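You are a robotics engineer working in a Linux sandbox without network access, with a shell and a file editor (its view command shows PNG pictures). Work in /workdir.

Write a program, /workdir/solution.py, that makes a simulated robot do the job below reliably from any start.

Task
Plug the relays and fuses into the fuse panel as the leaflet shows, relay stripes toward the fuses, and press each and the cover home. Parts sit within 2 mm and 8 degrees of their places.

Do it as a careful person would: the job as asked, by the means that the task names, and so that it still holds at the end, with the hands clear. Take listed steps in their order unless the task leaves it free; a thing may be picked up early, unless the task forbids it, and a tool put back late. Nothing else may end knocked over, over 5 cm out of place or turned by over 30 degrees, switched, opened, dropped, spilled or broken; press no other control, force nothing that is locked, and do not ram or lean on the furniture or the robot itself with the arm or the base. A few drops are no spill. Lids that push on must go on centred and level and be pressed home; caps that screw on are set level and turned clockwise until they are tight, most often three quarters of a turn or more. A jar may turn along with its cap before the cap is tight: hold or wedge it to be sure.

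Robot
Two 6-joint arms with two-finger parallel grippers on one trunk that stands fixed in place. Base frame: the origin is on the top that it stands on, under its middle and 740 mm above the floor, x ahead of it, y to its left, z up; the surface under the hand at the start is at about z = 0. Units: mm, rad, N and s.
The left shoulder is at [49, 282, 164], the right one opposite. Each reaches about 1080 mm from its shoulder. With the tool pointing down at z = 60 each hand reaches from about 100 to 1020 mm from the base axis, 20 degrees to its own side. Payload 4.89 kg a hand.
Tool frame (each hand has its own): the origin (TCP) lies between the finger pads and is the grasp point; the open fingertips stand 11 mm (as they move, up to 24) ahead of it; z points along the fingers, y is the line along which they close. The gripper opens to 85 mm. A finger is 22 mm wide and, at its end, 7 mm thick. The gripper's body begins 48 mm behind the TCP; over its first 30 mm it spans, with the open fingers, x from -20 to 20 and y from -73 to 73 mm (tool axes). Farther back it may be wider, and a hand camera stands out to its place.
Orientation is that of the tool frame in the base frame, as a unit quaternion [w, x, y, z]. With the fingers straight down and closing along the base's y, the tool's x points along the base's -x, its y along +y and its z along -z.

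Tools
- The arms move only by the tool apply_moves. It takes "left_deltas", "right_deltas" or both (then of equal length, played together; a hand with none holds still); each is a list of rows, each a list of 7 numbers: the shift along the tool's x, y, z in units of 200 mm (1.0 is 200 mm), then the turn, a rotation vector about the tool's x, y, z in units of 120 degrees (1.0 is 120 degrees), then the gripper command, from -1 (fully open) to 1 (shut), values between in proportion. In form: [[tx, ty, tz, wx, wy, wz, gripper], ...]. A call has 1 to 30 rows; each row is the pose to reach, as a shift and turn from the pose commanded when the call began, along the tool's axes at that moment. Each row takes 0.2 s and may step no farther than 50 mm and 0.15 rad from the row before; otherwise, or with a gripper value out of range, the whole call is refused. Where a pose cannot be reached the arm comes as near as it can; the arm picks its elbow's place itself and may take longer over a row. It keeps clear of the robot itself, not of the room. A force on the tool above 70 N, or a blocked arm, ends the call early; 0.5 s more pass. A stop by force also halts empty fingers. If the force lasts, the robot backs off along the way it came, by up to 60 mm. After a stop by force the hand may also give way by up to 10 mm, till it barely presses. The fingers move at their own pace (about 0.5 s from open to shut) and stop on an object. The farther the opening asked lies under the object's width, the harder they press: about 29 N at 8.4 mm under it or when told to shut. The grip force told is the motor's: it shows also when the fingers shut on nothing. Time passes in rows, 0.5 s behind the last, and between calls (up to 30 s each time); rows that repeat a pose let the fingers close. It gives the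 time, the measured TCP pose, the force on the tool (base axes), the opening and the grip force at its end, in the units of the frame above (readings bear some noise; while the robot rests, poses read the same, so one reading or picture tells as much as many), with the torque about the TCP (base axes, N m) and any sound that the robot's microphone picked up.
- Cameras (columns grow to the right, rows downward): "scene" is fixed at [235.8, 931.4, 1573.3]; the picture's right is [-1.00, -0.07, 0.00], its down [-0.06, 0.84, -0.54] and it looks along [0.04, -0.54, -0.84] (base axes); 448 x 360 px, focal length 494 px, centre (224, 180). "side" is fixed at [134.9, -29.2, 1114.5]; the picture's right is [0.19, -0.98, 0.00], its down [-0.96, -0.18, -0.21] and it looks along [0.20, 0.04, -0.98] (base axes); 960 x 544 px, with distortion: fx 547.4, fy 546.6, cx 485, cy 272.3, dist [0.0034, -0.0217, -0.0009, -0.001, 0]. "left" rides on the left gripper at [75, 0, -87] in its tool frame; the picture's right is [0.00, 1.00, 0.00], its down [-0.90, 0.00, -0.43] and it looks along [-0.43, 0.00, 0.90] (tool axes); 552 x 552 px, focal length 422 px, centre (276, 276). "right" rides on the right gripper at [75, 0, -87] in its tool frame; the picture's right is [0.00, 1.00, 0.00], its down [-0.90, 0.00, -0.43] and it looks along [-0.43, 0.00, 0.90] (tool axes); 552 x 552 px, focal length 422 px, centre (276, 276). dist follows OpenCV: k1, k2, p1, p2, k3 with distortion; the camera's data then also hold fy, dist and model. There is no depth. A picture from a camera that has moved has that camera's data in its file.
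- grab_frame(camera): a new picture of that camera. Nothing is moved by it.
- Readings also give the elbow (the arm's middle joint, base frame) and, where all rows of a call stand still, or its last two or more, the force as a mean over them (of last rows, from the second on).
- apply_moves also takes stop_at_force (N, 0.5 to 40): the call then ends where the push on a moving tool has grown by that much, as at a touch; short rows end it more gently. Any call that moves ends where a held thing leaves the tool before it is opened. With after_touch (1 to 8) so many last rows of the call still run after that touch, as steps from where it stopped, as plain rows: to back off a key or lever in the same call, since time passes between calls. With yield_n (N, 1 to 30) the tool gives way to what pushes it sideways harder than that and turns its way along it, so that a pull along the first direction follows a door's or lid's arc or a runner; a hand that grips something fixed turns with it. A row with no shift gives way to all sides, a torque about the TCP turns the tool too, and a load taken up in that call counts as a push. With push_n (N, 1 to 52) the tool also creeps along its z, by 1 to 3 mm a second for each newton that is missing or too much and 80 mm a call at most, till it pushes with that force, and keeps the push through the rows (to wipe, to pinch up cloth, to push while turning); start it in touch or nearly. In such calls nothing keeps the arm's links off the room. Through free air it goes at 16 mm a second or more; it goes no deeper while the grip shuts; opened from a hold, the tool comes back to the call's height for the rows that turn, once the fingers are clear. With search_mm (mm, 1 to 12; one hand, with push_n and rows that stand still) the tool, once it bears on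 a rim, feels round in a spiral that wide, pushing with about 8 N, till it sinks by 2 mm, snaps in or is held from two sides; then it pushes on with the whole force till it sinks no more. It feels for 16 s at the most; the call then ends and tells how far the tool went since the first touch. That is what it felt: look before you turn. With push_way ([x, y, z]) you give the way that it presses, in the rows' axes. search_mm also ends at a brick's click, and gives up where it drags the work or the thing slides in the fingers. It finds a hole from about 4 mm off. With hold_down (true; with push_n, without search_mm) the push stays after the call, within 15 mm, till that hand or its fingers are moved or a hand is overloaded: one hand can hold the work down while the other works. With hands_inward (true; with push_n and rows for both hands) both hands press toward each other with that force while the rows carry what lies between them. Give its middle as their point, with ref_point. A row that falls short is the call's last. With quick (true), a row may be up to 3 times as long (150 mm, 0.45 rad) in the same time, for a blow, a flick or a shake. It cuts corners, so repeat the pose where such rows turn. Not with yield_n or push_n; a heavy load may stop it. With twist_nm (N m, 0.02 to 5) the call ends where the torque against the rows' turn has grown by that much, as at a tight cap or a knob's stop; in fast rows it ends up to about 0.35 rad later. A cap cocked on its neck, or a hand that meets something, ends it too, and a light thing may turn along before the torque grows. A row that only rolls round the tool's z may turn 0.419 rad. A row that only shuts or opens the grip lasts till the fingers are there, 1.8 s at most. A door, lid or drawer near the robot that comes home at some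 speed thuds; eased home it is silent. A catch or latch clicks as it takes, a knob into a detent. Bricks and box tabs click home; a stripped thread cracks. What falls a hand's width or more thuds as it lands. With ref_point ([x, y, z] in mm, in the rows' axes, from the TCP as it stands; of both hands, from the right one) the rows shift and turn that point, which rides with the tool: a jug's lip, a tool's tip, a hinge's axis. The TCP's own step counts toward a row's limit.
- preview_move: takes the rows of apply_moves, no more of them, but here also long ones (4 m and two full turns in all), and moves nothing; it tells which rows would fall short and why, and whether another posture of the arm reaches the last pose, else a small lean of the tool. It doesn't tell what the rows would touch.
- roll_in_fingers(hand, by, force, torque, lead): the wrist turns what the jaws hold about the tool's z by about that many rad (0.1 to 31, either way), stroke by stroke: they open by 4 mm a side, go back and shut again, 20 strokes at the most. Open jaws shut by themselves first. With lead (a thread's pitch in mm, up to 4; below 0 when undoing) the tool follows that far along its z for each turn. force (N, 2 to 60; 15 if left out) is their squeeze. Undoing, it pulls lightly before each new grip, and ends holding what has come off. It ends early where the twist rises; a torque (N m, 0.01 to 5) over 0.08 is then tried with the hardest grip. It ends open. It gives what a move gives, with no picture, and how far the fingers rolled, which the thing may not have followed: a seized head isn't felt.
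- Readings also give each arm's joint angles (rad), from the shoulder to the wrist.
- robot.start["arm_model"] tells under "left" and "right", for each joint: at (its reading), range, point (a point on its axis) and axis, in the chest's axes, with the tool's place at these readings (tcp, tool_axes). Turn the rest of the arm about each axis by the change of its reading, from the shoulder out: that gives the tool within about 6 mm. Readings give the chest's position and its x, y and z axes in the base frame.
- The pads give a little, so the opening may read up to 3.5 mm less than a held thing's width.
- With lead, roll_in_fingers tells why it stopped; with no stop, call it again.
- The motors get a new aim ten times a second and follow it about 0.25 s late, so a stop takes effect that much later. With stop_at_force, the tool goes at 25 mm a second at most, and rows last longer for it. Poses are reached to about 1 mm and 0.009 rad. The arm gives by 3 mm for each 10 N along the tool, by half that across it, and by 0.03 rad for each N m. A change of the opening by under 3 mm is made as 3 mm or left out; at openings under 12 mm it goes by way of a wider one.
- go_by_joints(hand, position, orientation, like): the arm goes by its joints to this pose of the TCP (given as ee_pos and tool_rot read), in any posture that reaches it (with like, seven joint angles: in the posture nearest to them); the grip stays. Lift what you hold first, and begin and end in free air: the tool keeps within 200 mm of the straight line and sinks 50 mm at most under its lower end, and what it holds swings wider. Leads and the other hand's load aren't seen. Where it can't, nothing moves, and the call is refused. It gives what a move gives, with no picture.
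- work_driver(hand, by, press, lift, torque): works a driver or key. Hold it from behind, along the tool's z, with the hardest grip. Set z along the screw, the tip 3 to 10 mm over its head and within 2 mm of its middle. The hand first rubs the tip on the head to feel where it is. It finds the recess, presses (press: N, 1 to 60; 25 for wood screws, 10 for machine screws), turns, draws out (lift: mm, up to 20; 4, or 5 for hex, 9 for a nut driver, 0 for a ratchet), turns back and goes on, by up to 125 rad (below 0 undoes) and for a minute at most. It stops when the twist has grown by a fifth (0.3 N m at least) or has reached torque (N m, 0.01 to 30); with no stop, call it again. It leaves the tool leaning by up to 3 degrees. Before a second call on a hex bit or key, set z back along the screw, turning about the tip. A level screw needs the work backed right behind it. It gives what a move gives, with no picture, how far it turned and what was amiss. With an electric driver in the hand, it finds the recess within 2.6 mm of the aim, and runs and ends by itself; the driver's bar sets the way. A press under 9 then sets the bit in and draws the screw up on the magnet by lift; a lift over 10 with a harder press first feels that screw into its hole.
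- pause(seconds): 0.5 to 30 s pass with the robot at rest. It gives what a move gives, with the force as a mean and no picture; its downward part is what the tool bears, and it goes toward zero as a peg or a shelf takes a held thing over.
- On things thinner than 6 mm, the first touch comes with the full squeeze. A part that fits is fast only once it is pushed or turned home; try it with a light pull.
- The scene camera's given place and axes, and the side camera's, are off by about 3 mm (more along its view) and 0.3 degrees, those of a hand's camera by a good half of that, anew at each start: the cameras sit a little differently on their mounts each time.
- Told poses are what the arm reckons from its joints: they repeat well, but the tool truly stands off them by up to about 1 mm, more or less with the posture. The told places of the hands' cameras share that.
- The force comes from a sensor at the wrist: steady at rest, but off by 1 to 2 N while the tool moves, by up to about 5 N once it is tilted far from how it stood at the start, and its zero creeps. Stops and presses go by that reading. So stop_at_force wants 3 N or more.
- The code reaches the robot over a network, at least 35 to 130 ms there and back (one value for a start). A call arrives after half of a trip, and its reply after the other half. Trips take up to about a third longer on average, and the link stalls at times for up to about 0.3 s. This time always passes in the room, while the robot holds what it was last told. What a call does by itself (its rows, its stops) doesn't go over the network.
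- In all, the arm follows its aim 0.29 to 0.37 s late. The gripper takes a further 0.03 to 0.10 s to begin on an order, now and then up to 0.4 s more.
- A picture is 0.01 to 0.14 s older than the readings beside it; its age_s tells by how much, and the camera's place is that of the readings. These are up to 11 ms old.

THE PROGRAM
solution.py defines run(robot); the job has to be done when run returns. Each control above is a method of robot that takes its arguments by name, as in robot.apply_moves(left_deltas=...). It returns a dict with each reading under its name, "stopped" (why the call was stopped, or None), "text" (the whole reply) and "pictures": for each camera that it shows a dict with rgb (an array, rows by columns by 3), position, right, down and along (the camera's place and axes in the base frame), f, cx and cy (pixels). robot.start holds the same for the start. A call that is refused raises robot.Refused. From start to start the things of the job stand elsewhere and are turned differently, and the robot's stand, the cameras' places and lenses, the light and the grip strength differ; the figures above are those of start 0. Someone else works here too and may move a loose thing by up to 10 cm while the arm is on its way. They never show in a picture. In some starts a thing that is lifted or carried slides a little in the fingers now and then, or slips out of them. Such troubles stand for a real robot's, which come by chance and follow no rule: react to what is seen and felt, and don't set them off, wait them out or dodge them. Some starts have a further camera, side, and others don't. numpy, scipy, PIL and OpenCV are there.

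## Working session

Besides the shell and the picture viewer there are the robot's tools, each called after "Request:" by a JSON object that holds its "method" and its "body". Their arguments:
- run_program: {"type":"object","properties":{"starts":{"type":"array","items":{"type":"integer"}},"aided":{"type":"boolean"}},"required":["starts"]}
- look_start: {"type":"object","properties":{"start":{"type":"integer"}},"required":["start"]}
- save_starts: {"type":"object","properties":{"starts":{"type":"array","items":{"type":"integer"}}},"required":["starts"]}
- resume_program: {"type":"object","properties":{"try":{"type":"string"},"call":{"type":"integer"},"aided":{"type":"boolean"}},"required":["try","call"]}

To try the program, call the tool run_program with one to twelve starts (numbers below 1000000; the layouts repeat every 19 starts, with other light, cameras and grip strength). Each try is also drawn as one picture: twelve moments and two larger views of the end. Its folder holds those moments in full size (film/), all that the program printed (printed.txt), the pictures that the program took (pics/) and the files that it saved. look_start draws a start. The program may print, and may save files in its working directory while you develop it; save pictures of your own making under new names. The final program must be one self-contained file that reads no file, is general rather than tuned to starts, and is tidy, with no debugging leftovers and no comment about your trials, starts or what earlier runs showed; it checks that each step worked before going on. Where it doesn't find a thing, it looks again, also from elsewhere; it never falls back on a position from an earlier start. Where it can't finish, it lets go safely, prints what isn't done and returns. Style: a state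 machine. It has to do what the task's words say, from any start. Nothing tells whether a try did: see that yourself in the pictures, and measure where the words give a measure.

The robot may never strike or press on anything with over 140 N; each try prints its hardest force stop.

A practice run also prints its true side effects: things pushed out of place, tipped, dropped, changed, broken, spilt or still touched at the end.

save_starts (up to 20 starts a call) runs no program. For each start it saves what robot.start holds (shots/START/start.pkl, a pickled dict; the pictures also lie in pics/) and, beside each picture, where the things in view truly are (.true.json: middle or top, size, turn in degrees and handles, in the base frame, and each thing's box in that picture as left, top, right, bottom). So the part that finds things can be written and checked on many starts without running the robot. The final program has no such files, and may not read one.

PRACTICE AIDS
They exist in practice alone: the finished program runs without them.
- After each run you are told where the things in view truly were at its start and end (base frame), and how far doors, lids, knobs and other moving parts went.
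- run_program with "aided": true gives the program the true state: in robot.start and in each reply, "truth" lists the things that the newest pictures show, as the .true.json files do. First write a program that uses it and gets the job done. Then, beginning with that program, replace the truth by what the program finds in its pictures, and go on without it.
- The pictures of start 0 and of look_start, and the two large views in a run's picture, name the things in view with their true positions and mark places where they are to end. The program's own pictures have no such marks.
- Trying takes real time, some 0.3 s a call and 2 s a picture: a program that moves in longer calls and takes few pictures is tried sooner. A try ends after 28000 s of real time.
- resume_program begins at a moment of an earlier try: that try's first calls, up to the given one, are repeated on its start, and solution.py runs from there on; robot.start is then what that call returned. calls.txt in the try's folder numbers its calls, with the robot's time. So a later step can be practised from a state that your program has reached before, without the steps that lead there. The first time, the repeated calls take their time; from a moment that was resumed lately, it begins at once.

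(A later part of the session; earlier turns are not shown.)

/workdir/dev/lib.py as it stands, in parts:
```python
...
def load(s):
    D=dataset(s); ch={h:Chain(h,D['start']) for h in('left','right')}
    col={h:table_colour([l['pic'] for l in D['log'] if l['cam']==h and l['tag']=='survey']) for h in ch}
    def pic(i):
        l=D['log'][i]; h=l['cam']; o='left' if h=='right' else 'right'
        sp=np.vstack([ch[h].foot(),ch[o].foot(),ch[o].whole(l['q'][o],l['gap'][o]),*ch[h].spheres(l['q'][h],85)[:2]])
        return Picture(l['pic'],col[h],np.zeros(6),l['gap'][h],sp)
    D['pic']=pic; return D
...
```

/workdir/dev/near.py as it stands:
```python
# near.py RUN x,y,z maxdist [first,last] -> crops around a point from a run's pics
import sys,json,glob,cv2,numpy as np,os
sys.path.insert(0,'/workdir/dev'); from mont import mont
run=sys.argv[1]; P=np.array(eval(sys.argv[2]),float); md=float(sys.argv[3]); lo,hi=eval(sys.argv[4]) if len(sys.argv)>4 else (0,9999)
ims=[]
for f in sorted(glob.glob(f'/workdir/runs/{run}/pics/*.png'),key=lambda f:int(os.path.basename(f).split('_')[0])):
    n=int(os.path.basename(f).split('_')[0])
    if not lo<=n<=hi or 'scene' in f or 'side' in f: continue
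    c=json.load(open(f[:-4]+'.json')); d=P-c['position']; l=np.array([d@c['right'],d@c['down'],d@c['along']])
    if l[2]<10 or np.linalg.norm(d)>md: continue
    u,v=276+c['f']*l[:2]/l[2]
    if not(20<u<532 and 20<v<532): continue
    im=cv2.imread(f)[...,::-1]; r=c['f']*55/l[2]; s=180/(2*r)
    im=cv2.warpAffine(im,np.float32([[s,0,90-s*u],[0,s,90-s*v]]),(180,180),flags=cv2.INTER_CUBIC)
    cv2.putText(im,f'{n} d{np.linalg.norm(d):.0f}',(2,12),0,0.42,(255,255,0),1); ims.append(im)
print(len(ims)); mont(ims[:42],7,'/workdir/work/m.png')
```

View /workdir/work/m.png

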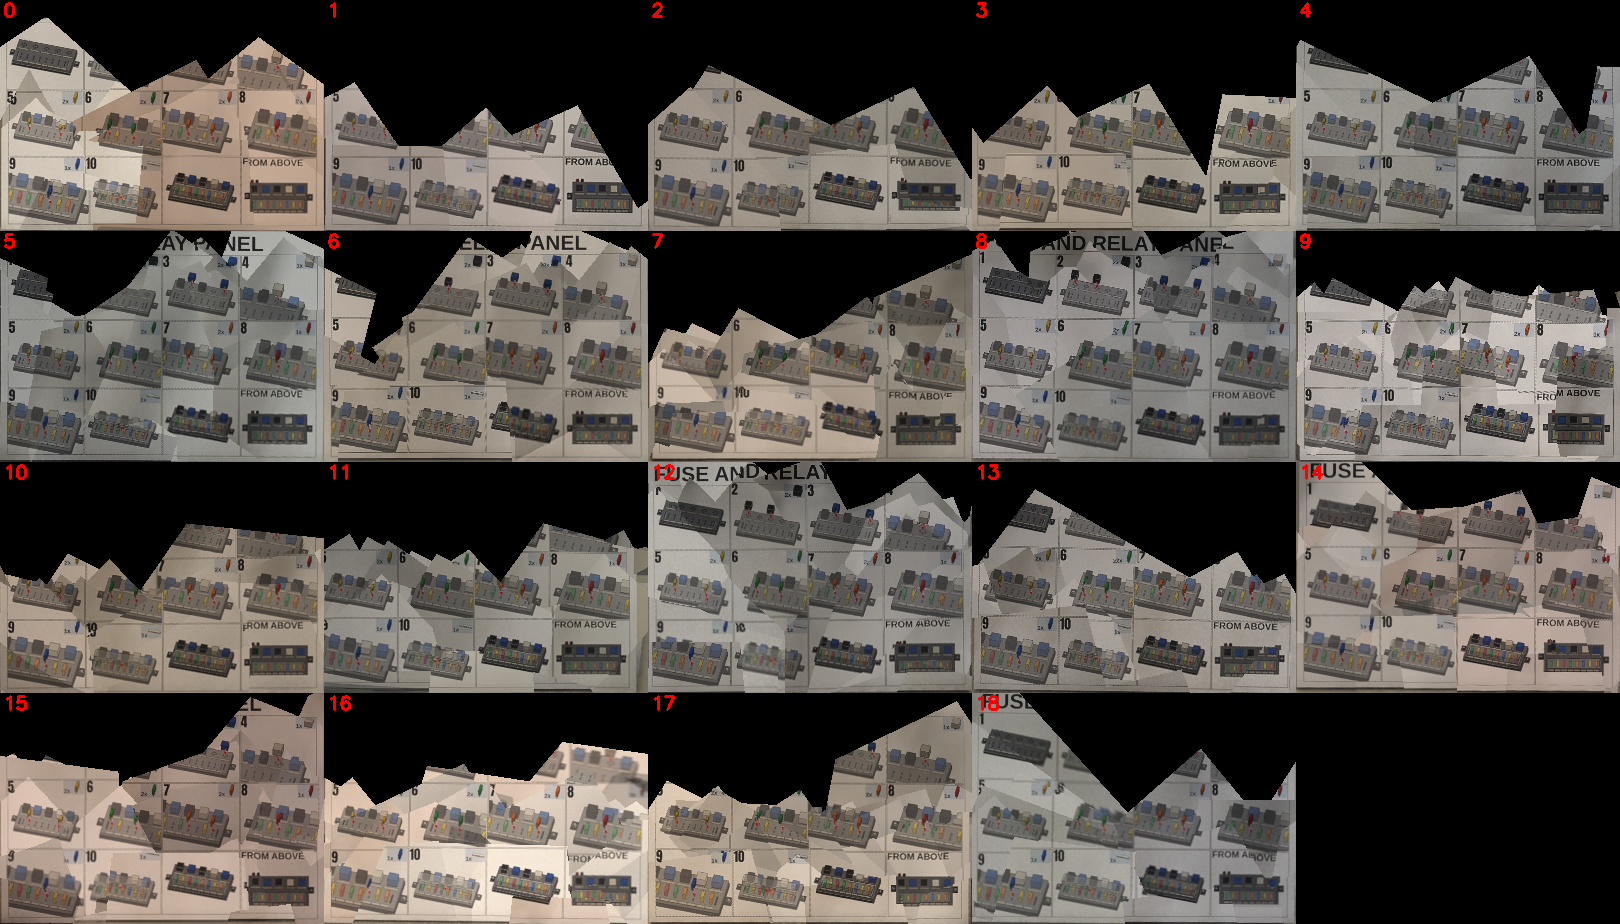

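Request:
{"method": "run_program", "body": {"starts": [361,362,363,364,365,366,367,368,369,370]}}

```text
start 361: the program ran to its end; ended at 1674 s after 867 calls; force stops 0; side effects: none; picture: runs/050_start361/film.png
truly, at the start (base frame, mm): black relay middle [465.0, 181.0, 14.0], turned -152.0 degrees; blue relay middle [427.0, 326.0, 14.0], turned 172.0 degrees; black relay middle [245.0, -14.0, 14.0], turned -23.0 degrees; white relay middle [342.0, 341.0, 14.0], turned -77.0 degrees; blue relay middle [450.0, -43.0, 14.0], turned -96.0 degrees; green fuse middle [578.0, -408.0, 4.0], turned 40.0 degrees; yellow fuse middle [463.0, -305.0, 4.0], turned 83.0 degrees; red fuse middle [490.0, -213.0, 4.0], turned 171.0 degrees; green fuse middle [228.0, -402.0, 4.0], turned 139.0 degrees; orange fuse middle [276.0, -193.0, 4.0], turned 7.0 degrees; blue fuse middle [286.0, -268.0, 4.0], turned -105.0 degrees; yellow fuse middle [466.0, -435.0, 4.0], turned -102.0 degrees; orange fuse middle [234.0, -111.0, 4.0], turned -159.0 degrees; fuse cover middle [513.0, -45.0, 14.0], turned -90.0 degrees; leaflet middle [665.0, -2.0, 133.0], turned -89.0 degrees; fuse block middle [359.0, -319.0, 11.0], turned -95.0 degrees
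truly, at the end (base frame, mm): black relay middle [404.0, 36.0, 34.0], turned -90.0 degrees; blue relay middle [404.0, -12.0, 34.0], turned -90.0 degrees; black relay middle [404.0, -60.0, 34.0], turned -90.0 degrees; white relay middle [404.0, -108.0, 34.0], turned -90.0 degrees; blue relay middle [404.0, -156.0, 34.0], turned -90.0 degrees; green fuse middle [340.0, -47.0, 31.0], turned -90.0 degrees; yellow fuse middle [340.0, -128.0, 31.0], turned -90.0 degrees; red fuse middle [340.0, -20.0, 31.0], turned 90.0 degrees; green fuse middle [340.0, 34.0, 31.0], turned 90.0 degrees; orange fuse middle [340.0, -154.0, 31.0], turned 90.0 degrees; blue fuse middle [340.0, -101.0, 31.0], turned 90.0 degrees; yellow fuse middle [340.0, 7.0, 31.0], turned 90.0 degrees; orange fuse middle [340.0, -74.0, 31.0], turned -90.0 degrees; fuse cover middle [340.0, -60.0, 40.0], turned -90.0 degrees
All parts and the cover are pressed home.

start 362: the program ran to its end; ended at 1713 s after 888 calls; force stops 0; side effects: none; picture: runs/050_start362/film.png
truly, at the start (base frame, mm): black relay middle [207.0, 418.0, 14.0], turned -123.0 degrees; blue relay middle [286.0, 143.0, 14.0], turned 81.0 degrees; black relay middle [231.0, 472.0, 14.0], turned 30.0 degrees; white relay middle [356.0, 355.0, 14.0], turned -75.0 degrees; blue relay middle [484.0, 424.0, 14.0], turned 12.0 degrees; green fuse middle [231.0, 118.0, 4.0], turned 175.0 degrees; yellow fuse middle [517.0, -25.0, 4.0], turned -106.0 degrees; red fuse middle [180.0, -243.0, 4.0], turned -134.0 degrees; green fuse middle [226.0, -46.0, 4.0], turned -102.0 degrees; orange fuse middle [410.0, -398.0, 4.0], turned 171.0 degrees; blue fuse middle [234.0, 5.0, 4.0], turned -90.0 degrees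; yellow fuse middle [531.0, -108.0, 4.0], turned -160.0 degrees; orange fuse middle [220.0, -380.0, 4.0], turned 7.0 degrees; fuse cover middle [514.0, 129.0, 14.0], turned -99.0 degrees; leaflet middle [678.0, 1.0, 133.0], turned -89.0 degrees; fuse block middle [370.0, -235.0, 11.0], turned -90.0 degrees
truly, at the end (base frame, mm): black relay middle [404.0, 40.0, 34.0], turned -90.0 degrees; blue relay middle [404.0, -56.0, 34.0], turned -90.0 degrees; black relay middle [404.0, 136.0, 34.0], turned -90.0 degrees; white relay middle [404.0, -8.0, 34.0], turned -90.0 degrees; blue relay middle [404.0, 88.0, 34.0], turned -90.0 degrees; green fuse middle [340.0, 135.0, 31.0], turned -90.0 degrees; yellow fuse middle [340.0, -27.0, 31.0], turned 90.0 degrees; red fuse middle [340.0, 81.0, 31.0], turned -90.0 degrees; green fuse middle [340.0, 54.0, 31.0], turned 90.0 degrees; orange fuse middle [340.0, 27.0, 31.0], turned -90.0 degrees; blue fuse middle [340.0, 0.0, 31.0], turned -90.0 degrees; yellow fuse middle [340.0, 108.0, 31.0], turned -90.0 degrees; orange fuse middle [340.0, -55.0, 31.0], turned -90.0 degrees; fuse cover middle [340.0, 40.0, 40.0], turned -90.0 degrees
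All parts and the cover are pressed home.

start 363: the program ran to its end; ended at 1771 s after 923 calls; force stops 0; side effects: none; picture: runs/050_start363/film.png
truly, at the start (base frame, mm): black relay middle [202.0, 181.0, 14.0], turned -100.0 degrees; blue relay middle [358.0, 373.0, 14.0], turned -22.0 degrees; black relay middle [438.0, 160.0, 14.0], turned 114.0 degrees; white relay middle [228.0, 110.0, 14.0], turned -29.0 degrees; blue relay middle [290.0, 105.0, 14.0], turned 38.0 degrees; green fuse middle [445.0, -381.0, 4.0], turned 137.0 degrees; yellow fuse middle [199.0, -289.0, 4.0], turned -90.0 degrees; red fuse middle [481.0, -310.0, 4.0], turned 85.0 degrees; green fuse middle [209.0, -183.0, 4.0], turned -3.0 degrees; orange fuse middle [134.0, -91.0, 4.0], turned 99.0 degrees; blue fuse middle [193.0, -409.0, 4.0], turned -23.0 degrees; yellow fuse middle [431.0, -291.0, 4.0], turned -170.0 degrees; orange fuse middle [403.0, -116.0, 4.0], turned -24.0 degrees; fuse cover middle [477.0, -77.0, 14.0], turned 100.0 degrees; leaflet middle [642.0, 8.0, 133.0], turned -90.0 degrees; relay block middle [320.0, 225.0, 11.0], turned -90.0 degrees
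truly, at the end (base frame, mm): black relay middle [354.0, -60.0, 34.0], turned -90.0 degrees; blue relay middle [354.0, -12.0, 34.0], turned -90.0 degrees; black relay middle [354.0, 36.0, 34.0], turned -90.0 degrees; white relay middle [354.0, -108.0, 34.0], turned -90.0 degrees; blue relay middle [354.0, -156.0, 34.0], turned -90.0 degrees; green fuse middle [290.0, 35.0, 31.0], turned 90.0 degrees; yellow fuse middle [290.0, -127.0, 31.0], turned 90.0 degrees; red fuse middle [290.0, -19.0, 31.0], turned 90.0 degrees; green fuse middle [290.0, -46.0, 31.0], turned 90.0 degrees; orange fuse middle [290.0, -154.0, 31.0], turned 90.0 degrees; blue fuse middle [290.0, -100.0, 31.0], turned 90.0 degrees; yellow fuse middle [290.0, 8.0, 31.0], turned 90.0 degrees; orange fuse middle [290.0, -73.0, 31.0], turned 90.0 degrees; fuse cover middle [290.0, -60.0, 40.0], turned -90.0 degrees
All parts and the cover are pressed home.

start 364: the program ran to its end; ended at 1957 s after 1040 calls; force stops 0; side effects: none; picture: runs/050_start364/film.png
truly, at the start (base frame, mm): black relay middle [203.0, 181.0, 14.0], turned -166.0 degrees; blue relay middle [214.0, -8.0, 14.0], turned -39.0 degrees; black relay middle [217.0, 103.0, 14.0], turned -93.0 degrees; white relay middle [378.0, 316.0, 14.0], turned 151.0 degrees; blue relay middle [352.0, 35.0, 19.0], turned 6.0 degrees; green fuse middle [196.0, -100.0, 4.0], turned -175.0 degrees; yellow fuse middle [214.0, -275.0, 4.0], turned -165.0 degrees; red fuse middle [434.0, -407.0, 4.0], turned 9.0 degrees; green fuse middle [175.0, -363.0, 4.0], turned 138.0 degrees; orange fuse middle [461.0, -319.0, 4.0], turned -19.0 degrees; blue fuse middle [496.0, -398.0, 4.0], turned -47.0 degrees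; yellow fuse middle [383.0, -260.0, 4.0], turned -34.0 degrees; orange fuse middle [500.0, -179.0, 4.0], turned -28.0 degrees; fuse cover middle [449.0, -21.0, 14.0], turned 99.0 degrees; leaflet middle [639.0, -110.0, 133.0], turned -90.0 degrees; relay block middle [320.0, 175.0, 11.0], turned -90.0 degrees
truly, at the end (base frame, mm): black relay middle [354.0, -14.0, 34.0], turned -90.0 degrees; blue relay middle [354.0, -62.0, 34.0], turned -90.0 degrees; black relay middle [354.0, -110.0, 34.0], turned -90.0 degrees; white relay middle [354.0, -158.0, 34.0], turned -90.0 degrees; blue relay middle [354.0, -206.0, 34.0], turned -90.0 degrees; green fuse middle [290.0, -96.0, 31.0], turned 90.0 degrees; yellow fuse middle [290.0, -177.0, 31.0], turned 90.0 degrees; red fuse middle [290.0, -69.0, 31.0], turned 90.0 degrees; green fuse middle [290.0, -15.0, 31.0], turned -90.0 degrees; orange fuse middle [290.0, -204.0, 31.0], turned 90.0 degrees; blue fuse middle [290.0, -150.0, 31.0], turned 90.0 degrees; yellow fuse middle [290.0, -42.0, 31.0], turned 90.0 degrees; orange fuse middle [290.0, -123.0, 31.0], turned 90.0 degrees; fuse cover middle [290.0, -110.0, 40.0], turned -90.0 degrees
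All parts and the cover are pressed home.

start 365: the program ran to its end; ended at 2283 s after 1170 calls; force stops 0; side effects: none; picture: runs/050_start365/film.png
truly, at the start (base frame, mm): black relay middle [185.0, 358.0, 14.0], turned -3.0 degrees; blue relay middle [166.0, -3.0, 14.0], turned -4.0 degrees; black relay middle [361.0, 240.0, 14.0], turned 128.0 degrees; white relay middle [212.0, 99.0, 14.0], turned 105.0 degrees; blue relay middle [178.0, 307.0, 14.0], turned 97.0 degrees; green fuse middle [177.0, -277.0, 4.0], turned 136.0 degrees; yellow fuse middle [527.0, -327.0, 4.0], turned -130.0 degrees; red fuse middle [326.0, -503.0, 4.0], turned -147.0 degrees; green fuse middle [183.0, -454.0, 4.0], turned 64.0 degrees; orange fuse middle [368.0, -102.0, 4.0], turned -64.0 degrees; blue fuse middle [437.0, -268.0, 4.0], turned 75.0 degrees; yellow fuse middle [458.0, -413.0, 4.0], turned 81.0 degrees; orange fuse middle [373.0, -286.0, 4.0], turned -32.0 degrees; fuse cover middle [400.0, 62.0, 14.0], turned 80.0 degrees; leaflet middle [590.0, -50.0, 133.0], turned -92.0 degrees; relay block middle [270.0, 225.0, 11.0], turned -90.0 degrees
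truly, at the end (base frame, mm): black relay middle [304.0, 36.0, 34.0], turned -90.0 degrees; blue relay middle [304.0, -156.0, 34.0], turned -90.0 degrees; black relay middle [304.0, -60.0, 34.0], turned -90.0 degrees; white relay middle [304.0, -108.0, 34.0], turned -90.0 degrees; blue relay middle [304.0, -12.0, 34.0], turned -90.0 degrees; green fuse middle [240.0, 35.0, 31.0], turned 90.0 degrees; yellow fuse middle [240.0, 8.0, 31.0], turned -90.0 degrees; red fuse middle [240.0, -19.0, 31.0], turned 90.0 degrees; green fuse middle [240.0, -46.0, 31.0], turned 90.0 degrees; orange fuse middle [240.0, -73.0, 31.0], turned -90.0 degrees; blue fuse middle [240.0, -101.0, 31.0], turned 90.0 degrees; yellow fuse middle [240.0, -127.0, 31.0], turned 90.0 degrees; orange fuse middle [240.0, -155.0, 31.0], turned 90.0 degrees; fuse cover middle [240.0, -60.0, 40.0], turned -90.0 degrees
All parts and the cover are pressed home.

start 366: the program ran to its end; ended at 2199 s after 1066 calls; force stops 0; side effects: none; picture: runs/050_start366/film.png
truly, at the start (base frame, mm): black relay middle [305.0, 187.0, 14.0], turned 75.0 degrees; blue relay middle [257.0, 45.0, 14.0], turned -153.0 degrees; black relay middle [107.0, 226.0, 14.0], turned 171.0 degrees; white relay middle [94.0, 170.0, 14.0], turned -20.0 degrees; blue relay middle [217.0, 291.0, 14.0], turned -134.0 degrees; green fuse middle [282.0, -530.0, 4.0], turned -178.0 degrees; yellow fuse middle [267.0, -266.0, 4.0], turned 83.0 degrees; red fuse middle [67.0, -71.0, 4.0], turned -138.0 degrees; green fuse middle [69.0, -239.0, 4.0], turned 139.0 degrees; orange fuse middle [331.0, -378.0, 4.0], turned 5.0 degrees; blue fuse middle [381.0, -308.0, 4.0], turned 22.0 degrees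; yellow fuse middle [305.0, -46.0, 4.0], turned 171.0 degrees; orange fuse middle [394.0, -459.0, 4.0], turned 161.0 degrees; fuse cover middle [355.0, -110.0, 14.0], turned -90.0 degrees; leaflet middle [539.0, -110.0, 133.0], turned -90.0 degrees
truly, at the end (base frame, mm): black relay middle [254.0, -110.0, 34.0], turned -90.0 degrees; blue relay middle [254.0, -62.0, 34.0], turned -90.0 degrees; black relay middle [254.0, -14.0, 34.0], turned -90.0 degrees; white relay middle [254.0, -158.0, 34.0], turned -90.0 degrees; blue relay middle [254.0, -206.0, 34.0], turned -90.0 degrees; green fuse middle [190.0, -96.0, 31.0], turned 90.0 degrees; yellow fuse middle [190.0, -177.0, 31.0], turned 90.0 degrees; red fuse middle [190.0, -69.0, 31.0], turned -90.0 degrees; green fuse middle [190.0, -15.0, 31.0], turned 90.0 degrees; orange fuse middle [190.0, -123.0, 31.0], turned 90.0 degrees; blue fuse middle [190.0, -150.0, 31.0], turned 90.0 degrees; yellow fuse middle [190.0, -42.0, 31.0], turned -90.0 degrees; orange fuse middle [190.0, -204.0, 31.0], turned 90.0 degrees; fuse cover middle [190.0, -110.0, 40.0], turned -90.0 degrees
All parts and the cover are pressed home.

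start 367: the program ran to its end; ended at 1801 s after 897 calls; force stops 0; side effects: none; picture: runs/050_start367/film.png
truly, at the start (base frame, mm): black relay middle [401.0, -82.0, 14.0], turned -108.0 degrees; blue relay middle [302.0, 164.0, 14.0], turned 78.0 degrees; black relay middle [145.0, 53.0, 14.0], turned -9.0 degrees; white relay middle [330.0, 287.0, 14.0], turned -8.0 degrees; blue relay middle [137.0, 149.0, 14.0], turned -5.0 degrees; green fuse middle [378.0, -337.0, 4.0], turned -71.0 degrees; yellow fuse middle [345.0, -487.0, 4.0], turned -102.0 degrees; red fuse middle [313.0, -390.0, 4.0], turned 177.0 degrees; green fuse middle [321.0, -290.0, 4.0], turned 146.0 degrees; orange fuse middle [76.0, -265.0, 4.0], turned -6.0 degrees; blue fuse middle [390.0, -198.0, 4.0], turned -97.0 degrees; yellow fuse middle [132.0, -216.0, 4.0], turned 57.0 degrees; orange fuse middle [387.0, -269.0, 4.0], turned 61.0 degrees; fuse cover middle [332.0, -9.0, 14.0], turned 94.0 degrees; leaflet middle [539.0, -110.0, 133.0], turned -90.0 degrees; fuse block middle [220.0, -385.0, 11.0], turned -90.0 degrees
truly, at the end (base frame, mm): black relay middle [254.0, -110.0, 34.0], turned -90.0 degrees; blue relay middle [254.0, -62.0, 34.0], turned -90.0 degrees; black relay middle [254.0, -14.0, 34.0], turned -90.0 degrees; white relay middle [254.0, -158.0, 34.0], turned -90.0 degrees; blue relay middle [254.0, -206.0, 34.0], turned -90.0 degrees; green fuse middle [190.0, -96.0, 31.0], turned 90.0 degrees; yellow fuse middle [190.0, -42.0, 31.0], turned -90.0 degrees; red fuse middle [190.0, -69.0, 31.0], turned 90.0 degrees; green fuse middle [190.0, -15.0, 31.0], turned 90.0 degrees; orange fuse middle [190.0, -123.0, 31.0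], turned 90.0 degrees; blue fuse middle [190.0, -150.0, 31.0], turned 90.0 degrees; yellow fuse middle [190.0, -178.0, 31.0], turned 90.0 degrees; orange fuse middle [190.0, -204.0, 31.0], turned 90.0 degrees; fuse cover middle [190.0, -110.0, 40.0], turned -90.0 degrees
All parts and the cover are pressed home.

start 368: the program ran to its end; ended at 1637 s after 868 calls; force stops 0; side effects: none; picture: runs/050_start368/film.png
truly, at the start (base frame, mm): black relay middle [265.0, -67.0, 14.0], turned -142.0 degrees; blue relay middle [419.0, 98.0, 14.0], turned -103.0 degrees; black relay middle [506.0, 184.0, 14.0], turned -166.0 degrees; white relay middle [322.0, 114.0, 14.0], turned -174.0 degrees; blue relay middle [259.0, 263.0, 14.0], turned 17.0 degrees; green fuse middle [278.0, -392.0, 4.0], turned 127.0 degrees; yellow fuse middle [184.0, -102.0, 4.0], turned 104.0 degrees; red fuse middle [181.0, -255.0, 4.0], turned 32.0 degrees; green fuse middle [204.0, -33.0, 4.0], turned -53.0 degrees; orange fuse middle [234.0, -175.0, 4.0], turned -74.0 degrees; blue fuse middle [473.0, -384.0, 4.0], turned 33.0 degrees; yellow fuse middle [470.0, -246.0, 4.0], turned 41.0 degrees; orange fuse middle [462.0, -97.0, 4.0], turned 92.0 degrees; fuse cover middle [539.0, -313.0, 14.0], turned 88.0 degrees; leaflet middle [689.0, -33.0, 133.0], turned -92.0 degrees; relay block middle [432.0, 256.0, 11.0], turned -101.0 degrees
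truly, at the end (base frame, mm): black relay middle [404.0, 36.0, 34.0], turned -90.0 degrees; blue relay middle [404.0, -156.0, 34.0], turned -89.0 degrees; black relay middle [404.0, -60.0, 34.0], turned -90.0 degrees; white relay middle [404.0, -108.0, 34.0], turned -90.0 degrees; blue relay middle [404.0, -12.0, 34.0], turned -90.0 degrees; green fuse middle [340.0, 35.0, 31.0], turned 90.0 degrees; yellow fuse middle [340.0, 8.0, 31.0], turned 90.0 degrees; red fuse middle [340.0, -19.0, 31.0], turned 90.0 degrees; green fuse middle [340.0, -46.0, 31.0], turned 90.0 degrees; orange fuse middle [340.0, -154.0, 31.0], turned 90.0 degrees; blue fuse middle [340.0, -100.0, 31.0], turned 90.0 degrees; yellow fuse middle [340.0, -127.0, 31.0], turned -90.0 degrees; orange fuse middle [340.0, -73.0, 31.0], turned -90.0 degrees; fuse cover middle [340.0, -60.0, 40.0], turned -90.0 degrees
All parts and the cover are pressed home.

start 369: the program ran to its end; ended at 1950 s after 974 calls; force stops 0; side effects: none; picture: runs/050_start369/film.png
truly, at the start (base frame, mm): black relay middle [186.0, 370.0, 14.0], turned 26.0 degrees; blue relay middle [337.0, 95.0, 14.0], turned -36.0 degrees; black relay middle [104.0, 314.0, 14.0], turned -117.0 degrees; white relay middle [91.0, -22.0, 14.0], turned 46.0 degrees; blue relay middle [353.0, 208.0, 14.0], turned -60.0 degrees; green fuse middle [378.0, -366.0, 4.0], turned -122.0 degrees; yellow fuse middle [218.0, -234.0, 4.0], turned -85.0 degrees; green fuse middle [395.0, -258.0, 4.0], turned 79.0 degrees; orange fuse middle [86.0, -193.0, 4.0], turned 38.0 degrees; blue fuse middle [234.0, -513.0, 4.0], turned -34.0 degrees; yellow fuse middle [316.0, -304.0, 4.0], turned -59.0 degrees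; orange fuse middle [299.0, -145.0, 4.0], turned -102.0 degrees; fuse cover middle [370.0, -63.0, 14.0], turned 84.0 degrees; leaflet middle [539.0, -60.0, 133.0], turned -90.0 degrees
truly, at the end (base frame, mm): black relay middle [254.0, -60.0, 34.0], turned -90.0 degrees; blue relay middle [254.0, -156.0, 34.0], turned -90.0 degrees; black relay middle [254.0, 36.0, 34.0], turned -90.0 degrees; white relay middle [254.0, -108.0, 34.0], turned -89.0 degrees; blue relay middle [254.0, -12.0, 34.0], turned -90.0 degrees; green fuse middle [190.0, -47.0, 31.0], turned 90.0 degrees; yellow fuse middle [190.0, -128.0, 31.0], turned 90.0 degrees; green fuse middle [190.0, 34.0, 31.0], turned 90.0 degrees; orange fuse middle [190.0, -74.0, 31.0], turned 90.0 degrees; blue fuse middle [190.0, -101.0, 31.0], turned 90.0 degrees; yellow fuse middle [190.0, 8.0, 31.0], turned 90.0 degrees; orange fuse middle [190.0, -155.0, 31.0], turned 90.0 degrees; fuse cover middle [190.0, -60.0, 40.0], turned -90.0 degrees
All parts and the cover are pressed home.

start 370: the program ran to its end; ended at 1507 s after 784 calls; force stops 0; side effects: none; picture: runs/050_start370/film.png
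truly, at the start (base frame, mm): black relay middle [254.0, 46.0, 14.0], turned -164.0 degrees; blue relay middle [475.0, 262.0, 14.0], turned -60.0 degrees; black relay middle [512.0, 353.0, 14.0], turned 120.0 degrees; white relay middle [390.0, 358.0, 14.0], turned -27.0 degrees; blue relay middle [270.0, 163.0, 14.0], turned 65.0 degrees; green fuse middle [497.0, -22.0, 4.0], turned 83.0 degrees; yellow fuse middle [514.0, -94.0, 4.0], turned -140.0 degrees; red fuse middle [464.0, -357.0, 4.0], turned 10.0 degrees; green fuse middle [600.0, -95.0, 4.0], turned 42.0 degrees; orange fuse middle [378.0, -378.0, 4.0], turned 151.0 degrees; blue fuse middle [523.0, -234.0, 4.0], turned 154.0 degrees; yellow fuse middle [188.0, -211.0, 4.0], turned -34.0 degrees; orange fuse middle [538.0, -169.0, 4.0], turned -150.0 degrees; fuse cover middle [139.0, -40.0, 14.0], turned 106.0 degrees; leaflet middle [663.0, 161.0, 133.0], turned -91.0 degrees; fuse block middle [370.0, -235.0, 11.0], turned -90.0 degrees
truly, at the end (base frame, mm): black relay middle [404.0, 40.0, 34.0], turned -90.0 degrees; blue relay middle [404.0, 88.0, 34.0], turned -89.0 degrees; black relay middle [404.0, 136.0, 34.0], turned -90.0 degrees; white relay middle [404.0, -8.0, 34.0], turned -90.0 degrees; blue relay middle [404.0, -56.0, 34.0], turned -90.0 degrees; green fuse middle [340.0, 54.0, 31.0], turned 90.0 degrees; yellow fuse middle [340.0, -27.0, 31.0], turned -90.0 degrees; red fuse middle [340.0, 81.0, 31.0], turned -90.0 degrees; green fuse middle [340.0, 135.0, 31.0], turned -90.0 degrees; orange fuse middle [340.0, -54.0, 31.0], turned -90.0 degrees; blue fuse middle [340.0, 0.0, 31.0], turned -90.0 degrees; yellow fuse middle [340.0, 108.0, 31.0], turned -90.0 degrees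; orange fuse middle [340.0, 27.0, 31.0], turned -90.0 degrees; fuse cover middle [340.0, 40.0, 40.0], turned -90.0 degrees
All parts and the cover are pressed home.
```

```bash
cd /workdir && python3 dev/near.py 050_start369 190,-20,45 420 900,2000
```

```text
5
```

View /workdir/work/m.png

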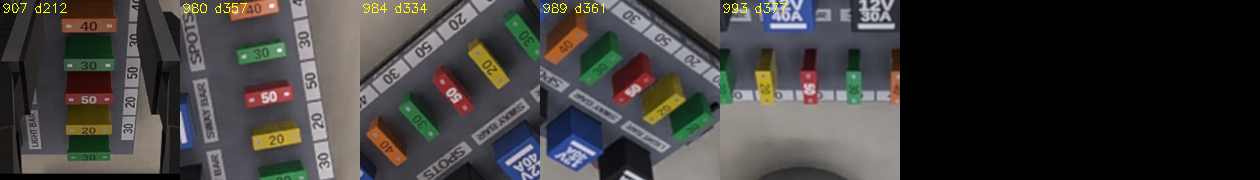

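Request:
{"method": "run_program", "body": {"starts": [371,372,373,374,375,376,377,378,379]}}

```text
start 371: the program ran to its end; ended at 1927 s after 1032 calls; force stops 0; side effects: none; picture: runs/051_start371/film.png
truly, at the start (base frame, mm): black relay middle [486.0, 313.0, 14.0], turned -37.0 degrees; blue relay middle [271.0, 291.0, 14.0], turned 151.0 degrees; black relay middle [406.0, 224.0, 14.0], turned 131.0 degrees; white relay middle [262.0, 376.0, 14.0], turned -168.0 degrees; blue relay middle [283.0, 439.0, 14.0], turned -133.0 degrees; green fuse middle [260.0, -215.0, 4.0], turned 163.0 degrees; yellow fuse middle [486.0, -178.0, 4.0], turned 137.0 degrees; red fuse middle [199.0, -23.0, 4.0], turned -7.0 degrees; green fuse middle [518.0, -318.0, 4.0], turned -13.0 degrees; orange fuse middle [349.0, -108.0, 8.0], turned -117.0 degrees; blue fuse middle [555.0, -167.0, 4.0], turned -147.0 degrees; yellow fuse middle [447.0, -118.0, 4.0], turned 141.0 degrees; orange fuse middle [544.0, -376.0, 4.0], turned 162.0 degrees; fuse cover middle [522.0, 74.0, 14.0], turned 76.0 degrees; relay block middle [377.0, 335.0, 11.0], turned -90.0 degrees; fuse block middle [370.0, -235.0, 11.0], turned -90.0 degrees
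truly, at the end (base frame, mm): black relay middle [404.0, 136.0, 34.0], turned -90.0 degrees; blue relay middle [404.0, -56.0, 34.0], turned -90.0 degrees; black relay middle [404.0, 40.0, 34.0], turned -90.0 degrees; white relay middle [404.0, -8.0, 34.0], turned -89.0 degrees; blue relay middle [404.0, 88.0, 34.0], turned -90.0 degrees; green fuse middle [340.0, 53.0, 31.0], turned 90.0 degrees; yellow fuse middle [340.0, -28.0, 31.0], turned -90.0 degrees; red fuse middle [340.0, 80.0, 31.0], turned -90.0 degrees; green fuse middle [340.0, 134.0, 31.0], turned -90.0 degrees; orange fuse middle [340.0, -55.0, 31.0], turned -90.0 degrees; blue fuse middle [340.0, -1.0, 31.0], turned 90.0 degrees; yellow fuse middle [340.0, 107.0, 31.0], turned -90.0 degrees; orange fuse middle [340.0, 26.0, 31.0], turned -90.0 degrees; fuse cover middle [340.0, 40.0, 40.0], turned -90.0 degrees
All parts and the cover are pressed home.

start 372: the program ran to its end; ended at 2037 s after 1076 calls; force stops 0; side effects: none; picture: runs/051_start372/film.png
truly, at the start (base frame, mm): black relay middle [248.0, 279.0, 14.0], turned 33.0 degrees; blue relay middle [426.0, 383.0, 14.0], turned 17.0 degrees; black relay middle [457.0, 90.0, 14.0], turned 140.0 degrees; white relay middle [242.0, 370.0, 14.0], turned 174.0 degrees; blue relay middle [497.0, 382.0, 14.0], turned -120.0 degrees; green fuse middle [542.0, -60.0, 4.0], turned -176.0 degrees; yellow fuse middle [253.0, -102.0, 4.0], turned 56.0 degrees; red fuse middle [465.0, -214.0, 4.0], turned 119.0 degrees; green fuse middle [215.0, 14.0, 4.0], turned 131.0 degrees; orange fuse middle [236.0, -162.0, 4.0], turned 44.0 degrees; blue fuse middle [630.0, -240.0, 4.0], turned 43.0 degrees; yellow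 fuse middle [470.0, -253.0, 4.0], turned 144.0 degrees; orange fuse middle [239.0, -317.0, 4.0], turned 25.0 degrees; fuse cover middle [537.0, 206.0, 14.0], turned 82.0 degrees; leaflet middle [689.0, 40.0, 133.0], turned -90.0 degrees; relay block middle [387.0, 278.0, 11.0], turned -89.0 degrees
truly, at the end (base frame, mm): black relay middle [404.0, 40.0, 34.0], turned -90.0 degrees; blue relay middle [404.0, 88.0, 34.0], turned -90.0 degrees; black relay middle [404.0, 136.0, 34.0], turned -90.0 degrees; white relay middle [404.0, -8.0, 34.0], turned -90.0 degrees; blue relay middle [404.0, -56.0, 34.0], turned -90.0 degrees; green fuse middle [340.0, 135.0, 31.0], turned -90.0 degrees; yellow fuse middle [340.0, -27.0, 31.0], turned -90.0 degrees; red fuse middle [340.0, 81.0, 31.0], turned 90.0 degrees; green fuse middle [340.0, 54.0, 31.0], turned 90.0 degrees; orange fuse middle [340.0, 27.0, 31.0], turned -90.0 degrees; blue fuse middle [340.0, 0.0, 31.0], turned 90.0 degrees; yellow fuse middle [340.0, 108.0, 31.0], turned -90.0 degrees; orange fuse middle [340.0, -54.0, 31.0], turned -90.0 degrees; fuse cover middle [340.0, 40.0, 40.0], turned -90.0 degrees
All parts and the cover are pressed home.

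start 373: the program ran to its end; ended at 2171 s after 1120 calls; force stops 0; side effects: none; picture: runs/051_start373/film.png
truly, at the start (base frame, mm): black relay middle [209.0, 154.0, 14.0], turned -179.0 degrees; blue relay middle [291.0, 403.0, 14.0], turned -76.0 degrees; black relay middle [361.0, 207.0, 14.0], turned 105.0 degrees; white relay middle [120.0, 258.0, 14.0], turned 159.0 degrees; blue relay middle [109.0, 144.0, 14.0], turned -34.0 degrees; green fuse middle [345.0, -69.0, 4.0], turned -92.0 degrees; yellow fuse middle [283.0, -169.0, 4.0], turned -94.0 degrees; red fuse middle [-11.0, -193.0, 4.0], turned 72.0 degrees; green fuse middle [88.0, -144.0, 4.0], turned 13.0 degrees; orange fuse middle [339.0, -144.0, 4.0], turned 68.0 degrees; blue fuse middle [70.0, -297.0, 4.0], turned 150.0 degrees; yellow fuse middle [361.0, 18.0, 4.0], turned 125.0 degrees; orange fuse middle [220.0, -428.0, 4.0], turned 61.0 degrees; fuse cover middle [366.0, -350.0, 14.0], turned 112.0 degrees; leaflet middle [542.0, -26.0, 133.0], turned -90.0 degrees; fuse block middle [220.0, -285.0, 11.0], turned -90.0 degrees
truly, at the end (base frame, mm): black relay middle [254.0, -10.0, 34.0], turned -90.0 degrees; blue relay middle [254.0, 38.0, 34.0], turned -90.0 degrees; black relay middle [254.0, 86.0, 34.0], turned -90.0 degrees; white relay middle [254.0, -58.0, 34.0], turned -90.0 degrees; blue relay middle [254.0, -106.0, 34.0], turned -90.0 degrees; green fuse middle [190.0, 85.0, 31.0], turned -90.0 degrees; yellow fuse middle [190.0, 58.0, 31.0], turned -90.0 degrees; red fuse middle [190.0, 31.0, 31.0], turned 90.0 degrees; green fuse middle [190.0, 4.0, 31.0], turned -90.0 degrees; orange fuse middle [190.0, -23.0, 31.0], turned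 -90.0 degrees; blue fuse middle [190.0, -50.0, 31.0], turned 90.0 degrees; yellow fuse middle [190.0, -77.0, 31.0], turned 90.0 degrees; fuse cover middle [190.0, -10.0, 40.0], turned -90.0 degrees
All parts and the cover are pressed home.

start 374: the program ran to its end; ended at 1834 s after 1030 calls; force stops 0; side effects: none; picture: runs/051_start374/film.png
truly, at the start (base frame, mm): black relay middle [241.0, 229.0, 14.0], turned -177.0 degrees; blue relay middle [428.0, 575.0, 14.0], turned 121.0 degrees; black relay middle [271.0, 366.0, 14.0], turned 36.0 degrees; white relay middle [471.0, 358.0, 29.0], turned 141.0 degrees; blue relay middle [259.0, 146.0, 14.0], turned -94.0 degrees; green fuse middle [215.0, -15.0, 4.0], turned 98.0 degrees; yellow fuse middle [483.0, -196.0, 4.0], turned 2.0 degrees; red fuse middle [212.0, 90.0, 4.0], turned 72.0 degrees; green fuse middle [314.0, -20.0, 4.0], turned -175.0 degrees; orange fuse middle [515.0, -21.0, 4.0], turned 138.0 degrees; blue fuse middle [477.0, -144.0, 4.0], turned -55.0 degrees; yellow fuse middle [456.0, 83.0, 4.0], turned 160.0 degrees; orange fuse middle [449.0, -264.0, 4.0], turned 51.0 degrees; fuse cover middle [528.0, 174.0, 14.0], turned -79.0 degrees; relay block middle [473.0, 421.0, 11.0], turned -118.0 degrees; fuse block middle [370.0, -135.0, 11.0], turned -90.0 degrees
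truly, at the end (base frame, mm): black relay middle [404.0, 140.0, 34.0], turned -90.0 degrees; blue relay middle [404.0, 188.0, 34.0], turned -90.0 degrees; black relay middle [404.0, 236.0, 34.0], turned -90.0 degrees; white relay middle [404.0, 92.0, 34.0], turned -90.0 degrees; blue relay middle [404.0, 44.0, 34.0], turned -90.0 degrees; green fuse middle [340.0, 153.0, 31.0], turned -90.0 degrees; yellow fuse middle [340.0, 207.0, 31.0], turned -90.0 degrees; red fuse middle [340.0, 181.0, 31.0], turned 90.0 degrees; green fuse middle [340.0, 234.0, 31.0], turned 90.0 degrees; orange fuse middle [340.0, 45.0, 31.0], turned -90.0 degrees; blue fuse middle [340.0, 99.0, 31.0], turned -90.0 degrees; yellow fuse middle [340.0, 72.0, 31.0], turned -90.0 degrees; orange fuse middle [340.0, 126.0, 31.0], turned -90.0 degrees; fuse cover middle [340.0, 140.0, 40.0], turned -90.0 degrees
All parts and the cover are pressed home.

start 375: the program ran to its end; ended at 2163 s after 1148 calls; force stops 0; side effects: none; picture: runs/051_start375/film.png
truly, at the start (base frame, mm): black relay middle [255.0, 393.0, 14.0], turned 4.0 degrees; blue relay middle [417.0, 353.0, 14.0], turned -138.0 degrees; black relay middle [193.0, -87.0, 14.0], turned 108.0 degrees; white relay middle [361.0, 418.0, 14.0], turned -132.0 degrees; blue relay middle [225.0, 212.0, 14.0], turned 166.0 degrees; green fuse middle [122.0, -291.0, 4.0], turned -10.0 degrees; yellow fuse middle [447.0, -202.0, 4.0], turned 92.0 degrees; red fuse middle [270.0, -170.0, 4.0], turned -34.0 degrees; green fuse middle [251.0, -438.0, 4.0], turned 122.0 degrees; orange fuse middle [72.0, -120.0, 4.0], turned 28.0 degrees; blue fuse middle [437.0, -142.0, 4.0], turned 1.0 degrees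; yellow fuse middle [191.0, -320.0, 4.0], turned -134.0 degrees; orange fuse middle [484.0, -391.0, 4.0], turned 167.0 degrees; fuse cover middle [443.0, 14.0, 14.0], turned 85.0 degrees; leaflet middle [630.0, -21.0, 133.0], turned -92.0 degrees; fuse block middle [320.0, -285.0, 11.0], turned -90.0 degrees
truly, at the end (base frame, mm): black relay middle [354.0, 86.0, 34.0], turned -90.0 degrees; blue relay middle [354.0, 38.0, 34.0], turned -90.0 degrees; black relay middle [354.0, -10.0, 34.0], turned -90.0 degrees; white relay middle [354.0, -58.0, 34.0], turned -90.0 degrees; blue relay middle [354.0, -106.0, 34.0], turned -90.0 degrees; green fuse middle [290.0, 85.0, 31.0], turned 90.0 degrees; yellow fuse middle [290.0, 57.0, 31.0], turned -90.0 degrees; red fuse middle [290.0, 30.0, 31.0], turned -90.0 degrees; green fuse middle [290.0, 3.0, 31.0], turned 90.0 degrees; orange fuse middle [290.0, -105.0, 31.0], turned 90.0 degrees; blue fuse middle [290.0, -51.0, 31.0], turned 90.0 degrees; yellow fuse middle [290.0, -78.0, 31.0], turned 90.0 degrees; orange fuse middle [290.0, -24.0, 31.0], turned 90.0 degrees; fuse cover middle [290.0, -10.0, 40.0], turned -90.0 degrees
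All parts and the cover are pressed home.

start 376: the program ran to its end; ended at 2495 s after 1326 calls; force stops 0; side effects: none; picture: runs/051_start376/film.png
truly, at the start (base frame, mm): black relay middle [468.0, 268.0, 14.0], turned 127.0 degrees; blue relay middle [426.0, 389.0, 14.0], turned 99.0 degrees; black relay middle [222.0, 107.0, 14.0], turned -7.0 degrees; white relay middle [294.0, 408.0, 14.0], turned 132.0 degrees; blue relay middle [502.0, 174.0, 14.0], turned -135.0 degrees; green fuse middle [493.0, -156.0, 4.0], turned -125.0 degrees; yellow fuse middle [281.0, -455.0, 4.0], turned -16.0 degrees; red fuse middle [426.0, -207.0, 4.0], turned 153.0 degrees; green fuse middle [475.0, -436.0, 4.0], turned 52.0 degrees; orange fuse middle [200.0, -155.0, 4.0], turned -143.0 degrees; blue fuse middle [374.0, -425.0, 4.0], turned 67.0 degrees; yellow fuse middle [336.0, -188.0, 4.0], turned 5.0 degrees; orange fuse middle [498.0, -241.0, 4.0], turned 105.0 degrees; fuse cover middle [410.0, -32.0, 14.0], turned 87.0 degrees; leaflet middle [639.0, -10.0, 133.0], turned -90.0 degrees; relay block middle [320.0, 275.0, 11.0], turned -90.0 degrees
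truly, at the end (base frame, mm): black relay middle [354.0, -10.0, 34.0], turned -90.0 degrees; blue relay middle [354.0, 38.0, 34.0], turned -90.0 degrees; black relay middle [354.0, 86.0, 34.0], turned -90.0 degrees; white relay middle [354.0, -58.0, 34.0], turned -90.0 degrees; blue relay middle [354.0, -106.0, 34.0], turned -90.0 degrees; green fuse middle [290.0, 85.0, 31.0], turned -90.0 degrees; yellow fuse middle [290.0, 58.0, 31.0], turned -90.0 degrees; red fuse middle [290.0, 31.0, 31.0], turned -90.0 degrees; green fuse middle [290.0, 4.0, 31.0], turned 90.0 degrees; orange fuse middle [290.0, -23.0, 31.0], turned -90.0 degrees; blue fuse middle [290.0, -50.0, 31.0], turned 90.0 degrees; yellow fuse middle [290.0, -77.0, 31.0], turned 90.0 degrees; orange fuse middle [290.0, -104.0, 31.0], turned 90.0 degrees; fuse cover middle [290.0, -10.0, 40.0], turned -90.0 degrees
All parts and the cover are pressed home.

start 377: the program ran to its end; ended at 1555 s after 814 calls; force stops 0; side effects: none; picture: runs/051_start377/film.png
truly, at the start (base frame, mm): black relay middle [252.0, 68.0, 14.0], turned -150.0 degrees; blue relay middle [359.0, 120.0, 14.0], turned -7.0 degrees; black relay middle [293.0, 366.0, 14.0], turned -69.0 degrees; white relay middle [351.0, 366.0, 14.0], turned -53.0 degrees; blue relay middle [467.0, 199.0, 14.0], turned 14.0 degrees; green fuse middle [508.0, -372.0, 4.0], turned 99.0 degrees; yellow fuse middle [521.0, -303.0, 4.0], turned 52.0 degrees; red fuse middle [530.0, -242.0, 4.0], turned 24.0 degrees; green fuse middle [206.0, -131.0, 4.0], turned 113.0 degrees; orange fuse middle [205.0, -367.0, 4.0], turned 167.0 degrees; blue fuse middle [423.0, -242.0, 4.0], turned -11.0 degrees;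 yellow fuse middle [234.0, -224.0, 4.0], turned 125.0 degrees; fuse cover middle [502.0, -4.0, 14.0], turned -79.0 degrees; leaflet middle [688.0, -88.0, 133.0], turned -87.0 degrees; fuse block middle [370.0, -335.0, 11.0], turned -90.0 degrees; relay block middle [370.0, 225.0, 11.0], turned -90.0 degrees
truly, at the end (base frame, mm): black relay middle [404.0, -60.0, 34.0], turned -90.0 degrees; blue relay middle [404.0, -156.0, 34.0], turned -90.0 degrees; black relay middle [404.0, 36.0, 34.0], turned -90.0 degrees; white relay middle [404.0, -108.0, 34.0], turned -90.0 degrees; blue relay middle [404.0, -12.0, 34.0], turned -90.0 degrees; green fuse middle [340.0, 35.0, 31.0], turned 90.0 degrees; yellow fuse middle [340.0, 8.0, 31.0], turned 90.0 degrees; red fuse middle [340.0, -19.0, 31.0], turned 90.0 degrees; green fuse middle [340.0, -46.0, 31.0], turned 90.0 degrees; orange fuse middle [340.0, -154.0, 31.0], turned 90.0 degrees; blue fuse middle [340.0, -100.0, 31.0], turned -90.0 degrees; yellow fuse middle [340.0, -127.0, 31.0], turned 90.0 degrees; orange fuse middle [340.0, -73.0, 31.0], turned -90.0 degrees; fuse cover middle [340.0, -60.0, 40.0], turned -90.0 degrees
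All parts and the cover are pressed home.

start 378: the program ran to its end; ended at 1582 s after 854 calls; force stops 0; side effects: none; picture: runs/051_start378/film.png
truly, at the start (base frame, mm): black relay middle [397.0, 357.0, 14.0], turned -23.0 degrees; blue relay middle [451.0, 177.0, 14.0], turned -100.0 degrees; black relay middle [248.0, 260.0, 14.0], turned 140.0 degrees; white relay middle [295.0, 152.0, 14.0], turned 89.0 degrees; blue relay middle [461.0, 299.0, 14.0], turned 37.0 degrees; green fuse middle [537.0, -336.0, 4.0], turned 48.0 degrees; yellow fuse middle [201.0, -93.0, 4.0], turned 25.0 degrees; red fuse middle [189.0, -250.0, 4.0], turned 118.0 degrees; green fuse middle [486.0, -233.0, 4.0], turned 171.0 degrees; orange fuse middle [219.0, -342.0, 4.0], turned 126.0 degrees; blue fuse middle [518.0, -153.0, 4.0], turned 10.0 degrees; yellow fuse middle [543.0, -390.0, 4.0], turned -2.0 degrees; orange fuse middle [269.0, -234.0, 4.0], turned 159.0 degrees; fuse cover middle [482.0, -1.0, 14.0], turned 103.0 degrees; fuse block middle [370.0, -335.0, 11.0], turned -90.0 degrees; leaflet middle [689.0, -60.0, 133.0], turned -90.0 degrees
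truly, at the end (base frame, mm): black relay middle [404.0, 36.0, 34.0], turned -90.0 degrees; blue relay middle [404.0, -12.0, 34.0], turned -89.0 degrees; black relay middle [404.0, -60.0, 34.0], turned -89.0 degrees; white relay middle [404.0, -108.0, 34.0], turned -90.0 degrees; blue relay middle [404.0, -156.0, 34.0], turned -90.0 degrees; green fuse middle [340.0, -46.0, 31.0], turned -90.0 degrees; yellow fuse middle [340.0, -127.0, 31.0], turned 90.0 degrees; red fuse middle [340.0, -19.0, 31.0], turned 90.0 degrees; green fuse middle [340.0, 35.0, 31.0], turned 90.0 degrees; orange fuse middle [340.0, -154.0, 31.0], turned -90.0 degrees; blue fuse middle [340.0, -100.0, 31.0], turned 90.0 degrees; yellow fuse middle [340.0, 8.0, 31.0], turned -90.0 degrees; orange fuse middle [340.0, -73.0, 31.0], turned -90.0 degrees; fuse cover middle [340.0, -60.0, 40.0], turned -90.0 degrees
All parts and the cover are pressed home.

start 379: the program ran to its end; ended at 1722 s after 890 calls; force stops 0; side effects: none; picture: runs/051_start379/film.png
truly, at the start (base frame, mm): black relay middle [465.0, 361.0, 14.0], turned -99.0 degrees; blue relay middle [253.0, 129.0, 14.0], turned 113.0 degrees; black relay middle [381.0, 192.0, 20.0], turned 62.0 degrees; white relay middle [280.0, 278.0, 14.0], turned -75.0 degrees; blue relay middle [272.0, 184.0, 14.0], turned 13.0 degrees; green fuse middle [220.0, 26.0, 4.0], turned -164.0 degrees; yellow fuse middle [222.0, -348.0, 4.0], turned 46.0 degrees; red fuse middle [312.0, -345.0, 4.0], turned 41.0 degrees; green fuse middle [217.0, -232.0, 4.0], turned 5.0 degrees; orange fuse middle [454.0, -362.0, 4.0], turned 119.0 degrees; blue fuse middle [523.0, -326.0, 4.0], turned 160.0 degrees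; yellow fuse middle [507.0, -266.0, 4.0], turned 4.0 degrees; orange fuse middle [226.0, -49.0, 4.0], turned 15.0 degrees; fuse cover middle [498.0, 107.0, 14.0], turned -106.0 degrees; leaflet middle [669.0, -16.0, 133.0], turned -90.0 degrees; fuse block middle [370.0, -235.0, 11.0], turned -90.0 degrees
truly, at the end (base frame, mm): black relay middle [404.0, 40.0, 34.0], turned -90.0 degrees; blue relay middle [404.0, 88.0, 34.0], turned -90.0 degrees; black relay middle [404.0, 136.0, 34.0], turned -89.0 degrees; white relay middle [404.0, -8.0, 34.0], turned -90.0 degrees; blue relay middle [404.0, -56.0, 34.0], turned -90.0 degrees; green fuse middle [340.0, 54.0, 31.0], turned 90.0 degrees; yellow fuse middle [340.0, -27.0, 31.0], turned -90.0 degrees; red fuse middle [340.0, 81.0, 31.0], turned 90.0 degrees; green fuse middle [340.0, 135.0, 31.0], turned -90.0 degrees; orange fuse middle [340.0, -54.0, 31.0], turned -90.0 degrees; blue fuse middle [340.0, 0.0, 31.0], turned -90.0 degrees; yellow fuse middle [340.0, 108.0, 31.0], turned -90.0 degrees; orange fuse middle [340.0, 27.0, 31.0], turned -90.0 degrees; fuse cover middle [340.0, 40.0, 40.0], turned -90.0 degrees
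All parts and the cover are pressed home.
```

```bash
cd /workdir && md5sum solution.py runs/051_start379/solution.py runs/050_start361/solution.py && python3 dev/near.py 051_start373 190,-104,45 420 1100,2000; python3 - <<'E'
import glob,json,os
for d in sorted(glob.glob('/workdir/runs/05[01]_*')):
    F=sorted([f for f in glob.glob(d+'/pics/*.json') if '/000_' not in f and 'true' not in f],key=lambda f:int(os.path.basename(f).split('_')[0]))
    z=[json.load(open(f))['position'][2] for f in F]; n=[int(os.path.basename(f).split('_')[0]) for f in F]
    runs=[];k=0
    for i,h in enumerate(z+[0]):
        if 395<h<435: k+=1
        else:
            if k>=8: runs.append((n[i-k],k))
            k=0
    print(d[-8:],runs)
E
```

```text
35e121ad9d5ba5113cccddf7d085999b  solution.py
35e121ad9d5ba5113cccddf7d085999b  runs/051_start379/solution.py
35e121ad9d5ba5113cccddf7d085999b  runs/050_start361/solution.py
3
start361 [(11, 14)]
start362 [(11, 14)]
start363 [(11, 14), (315, 14)]
start364 [(11, 14), (600, 14)]
start365 [(11, 14)]
start366 [(11, 14)]
start367 [(11, 14)]
start368 [(11, 14)]
start369 [(11, 14)]
start370 [(11, 14)]
start371 [(11, 14)]
start372 [(11, 14), (172, 14)]
start373 [(11, 14)]
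start374 [(11, 14), (766, 14), (889, 14)]
start375 [(11, 14), (320, 14), (416, 14), (1009, 14)]
start376 [(11, 14), (123, 14), (237, 14), (379, 14), (1279, 14)]
start377 [(11, 14)]
start378 [(11, 14)]
start379 [(11, 14), (168, 14)]
```

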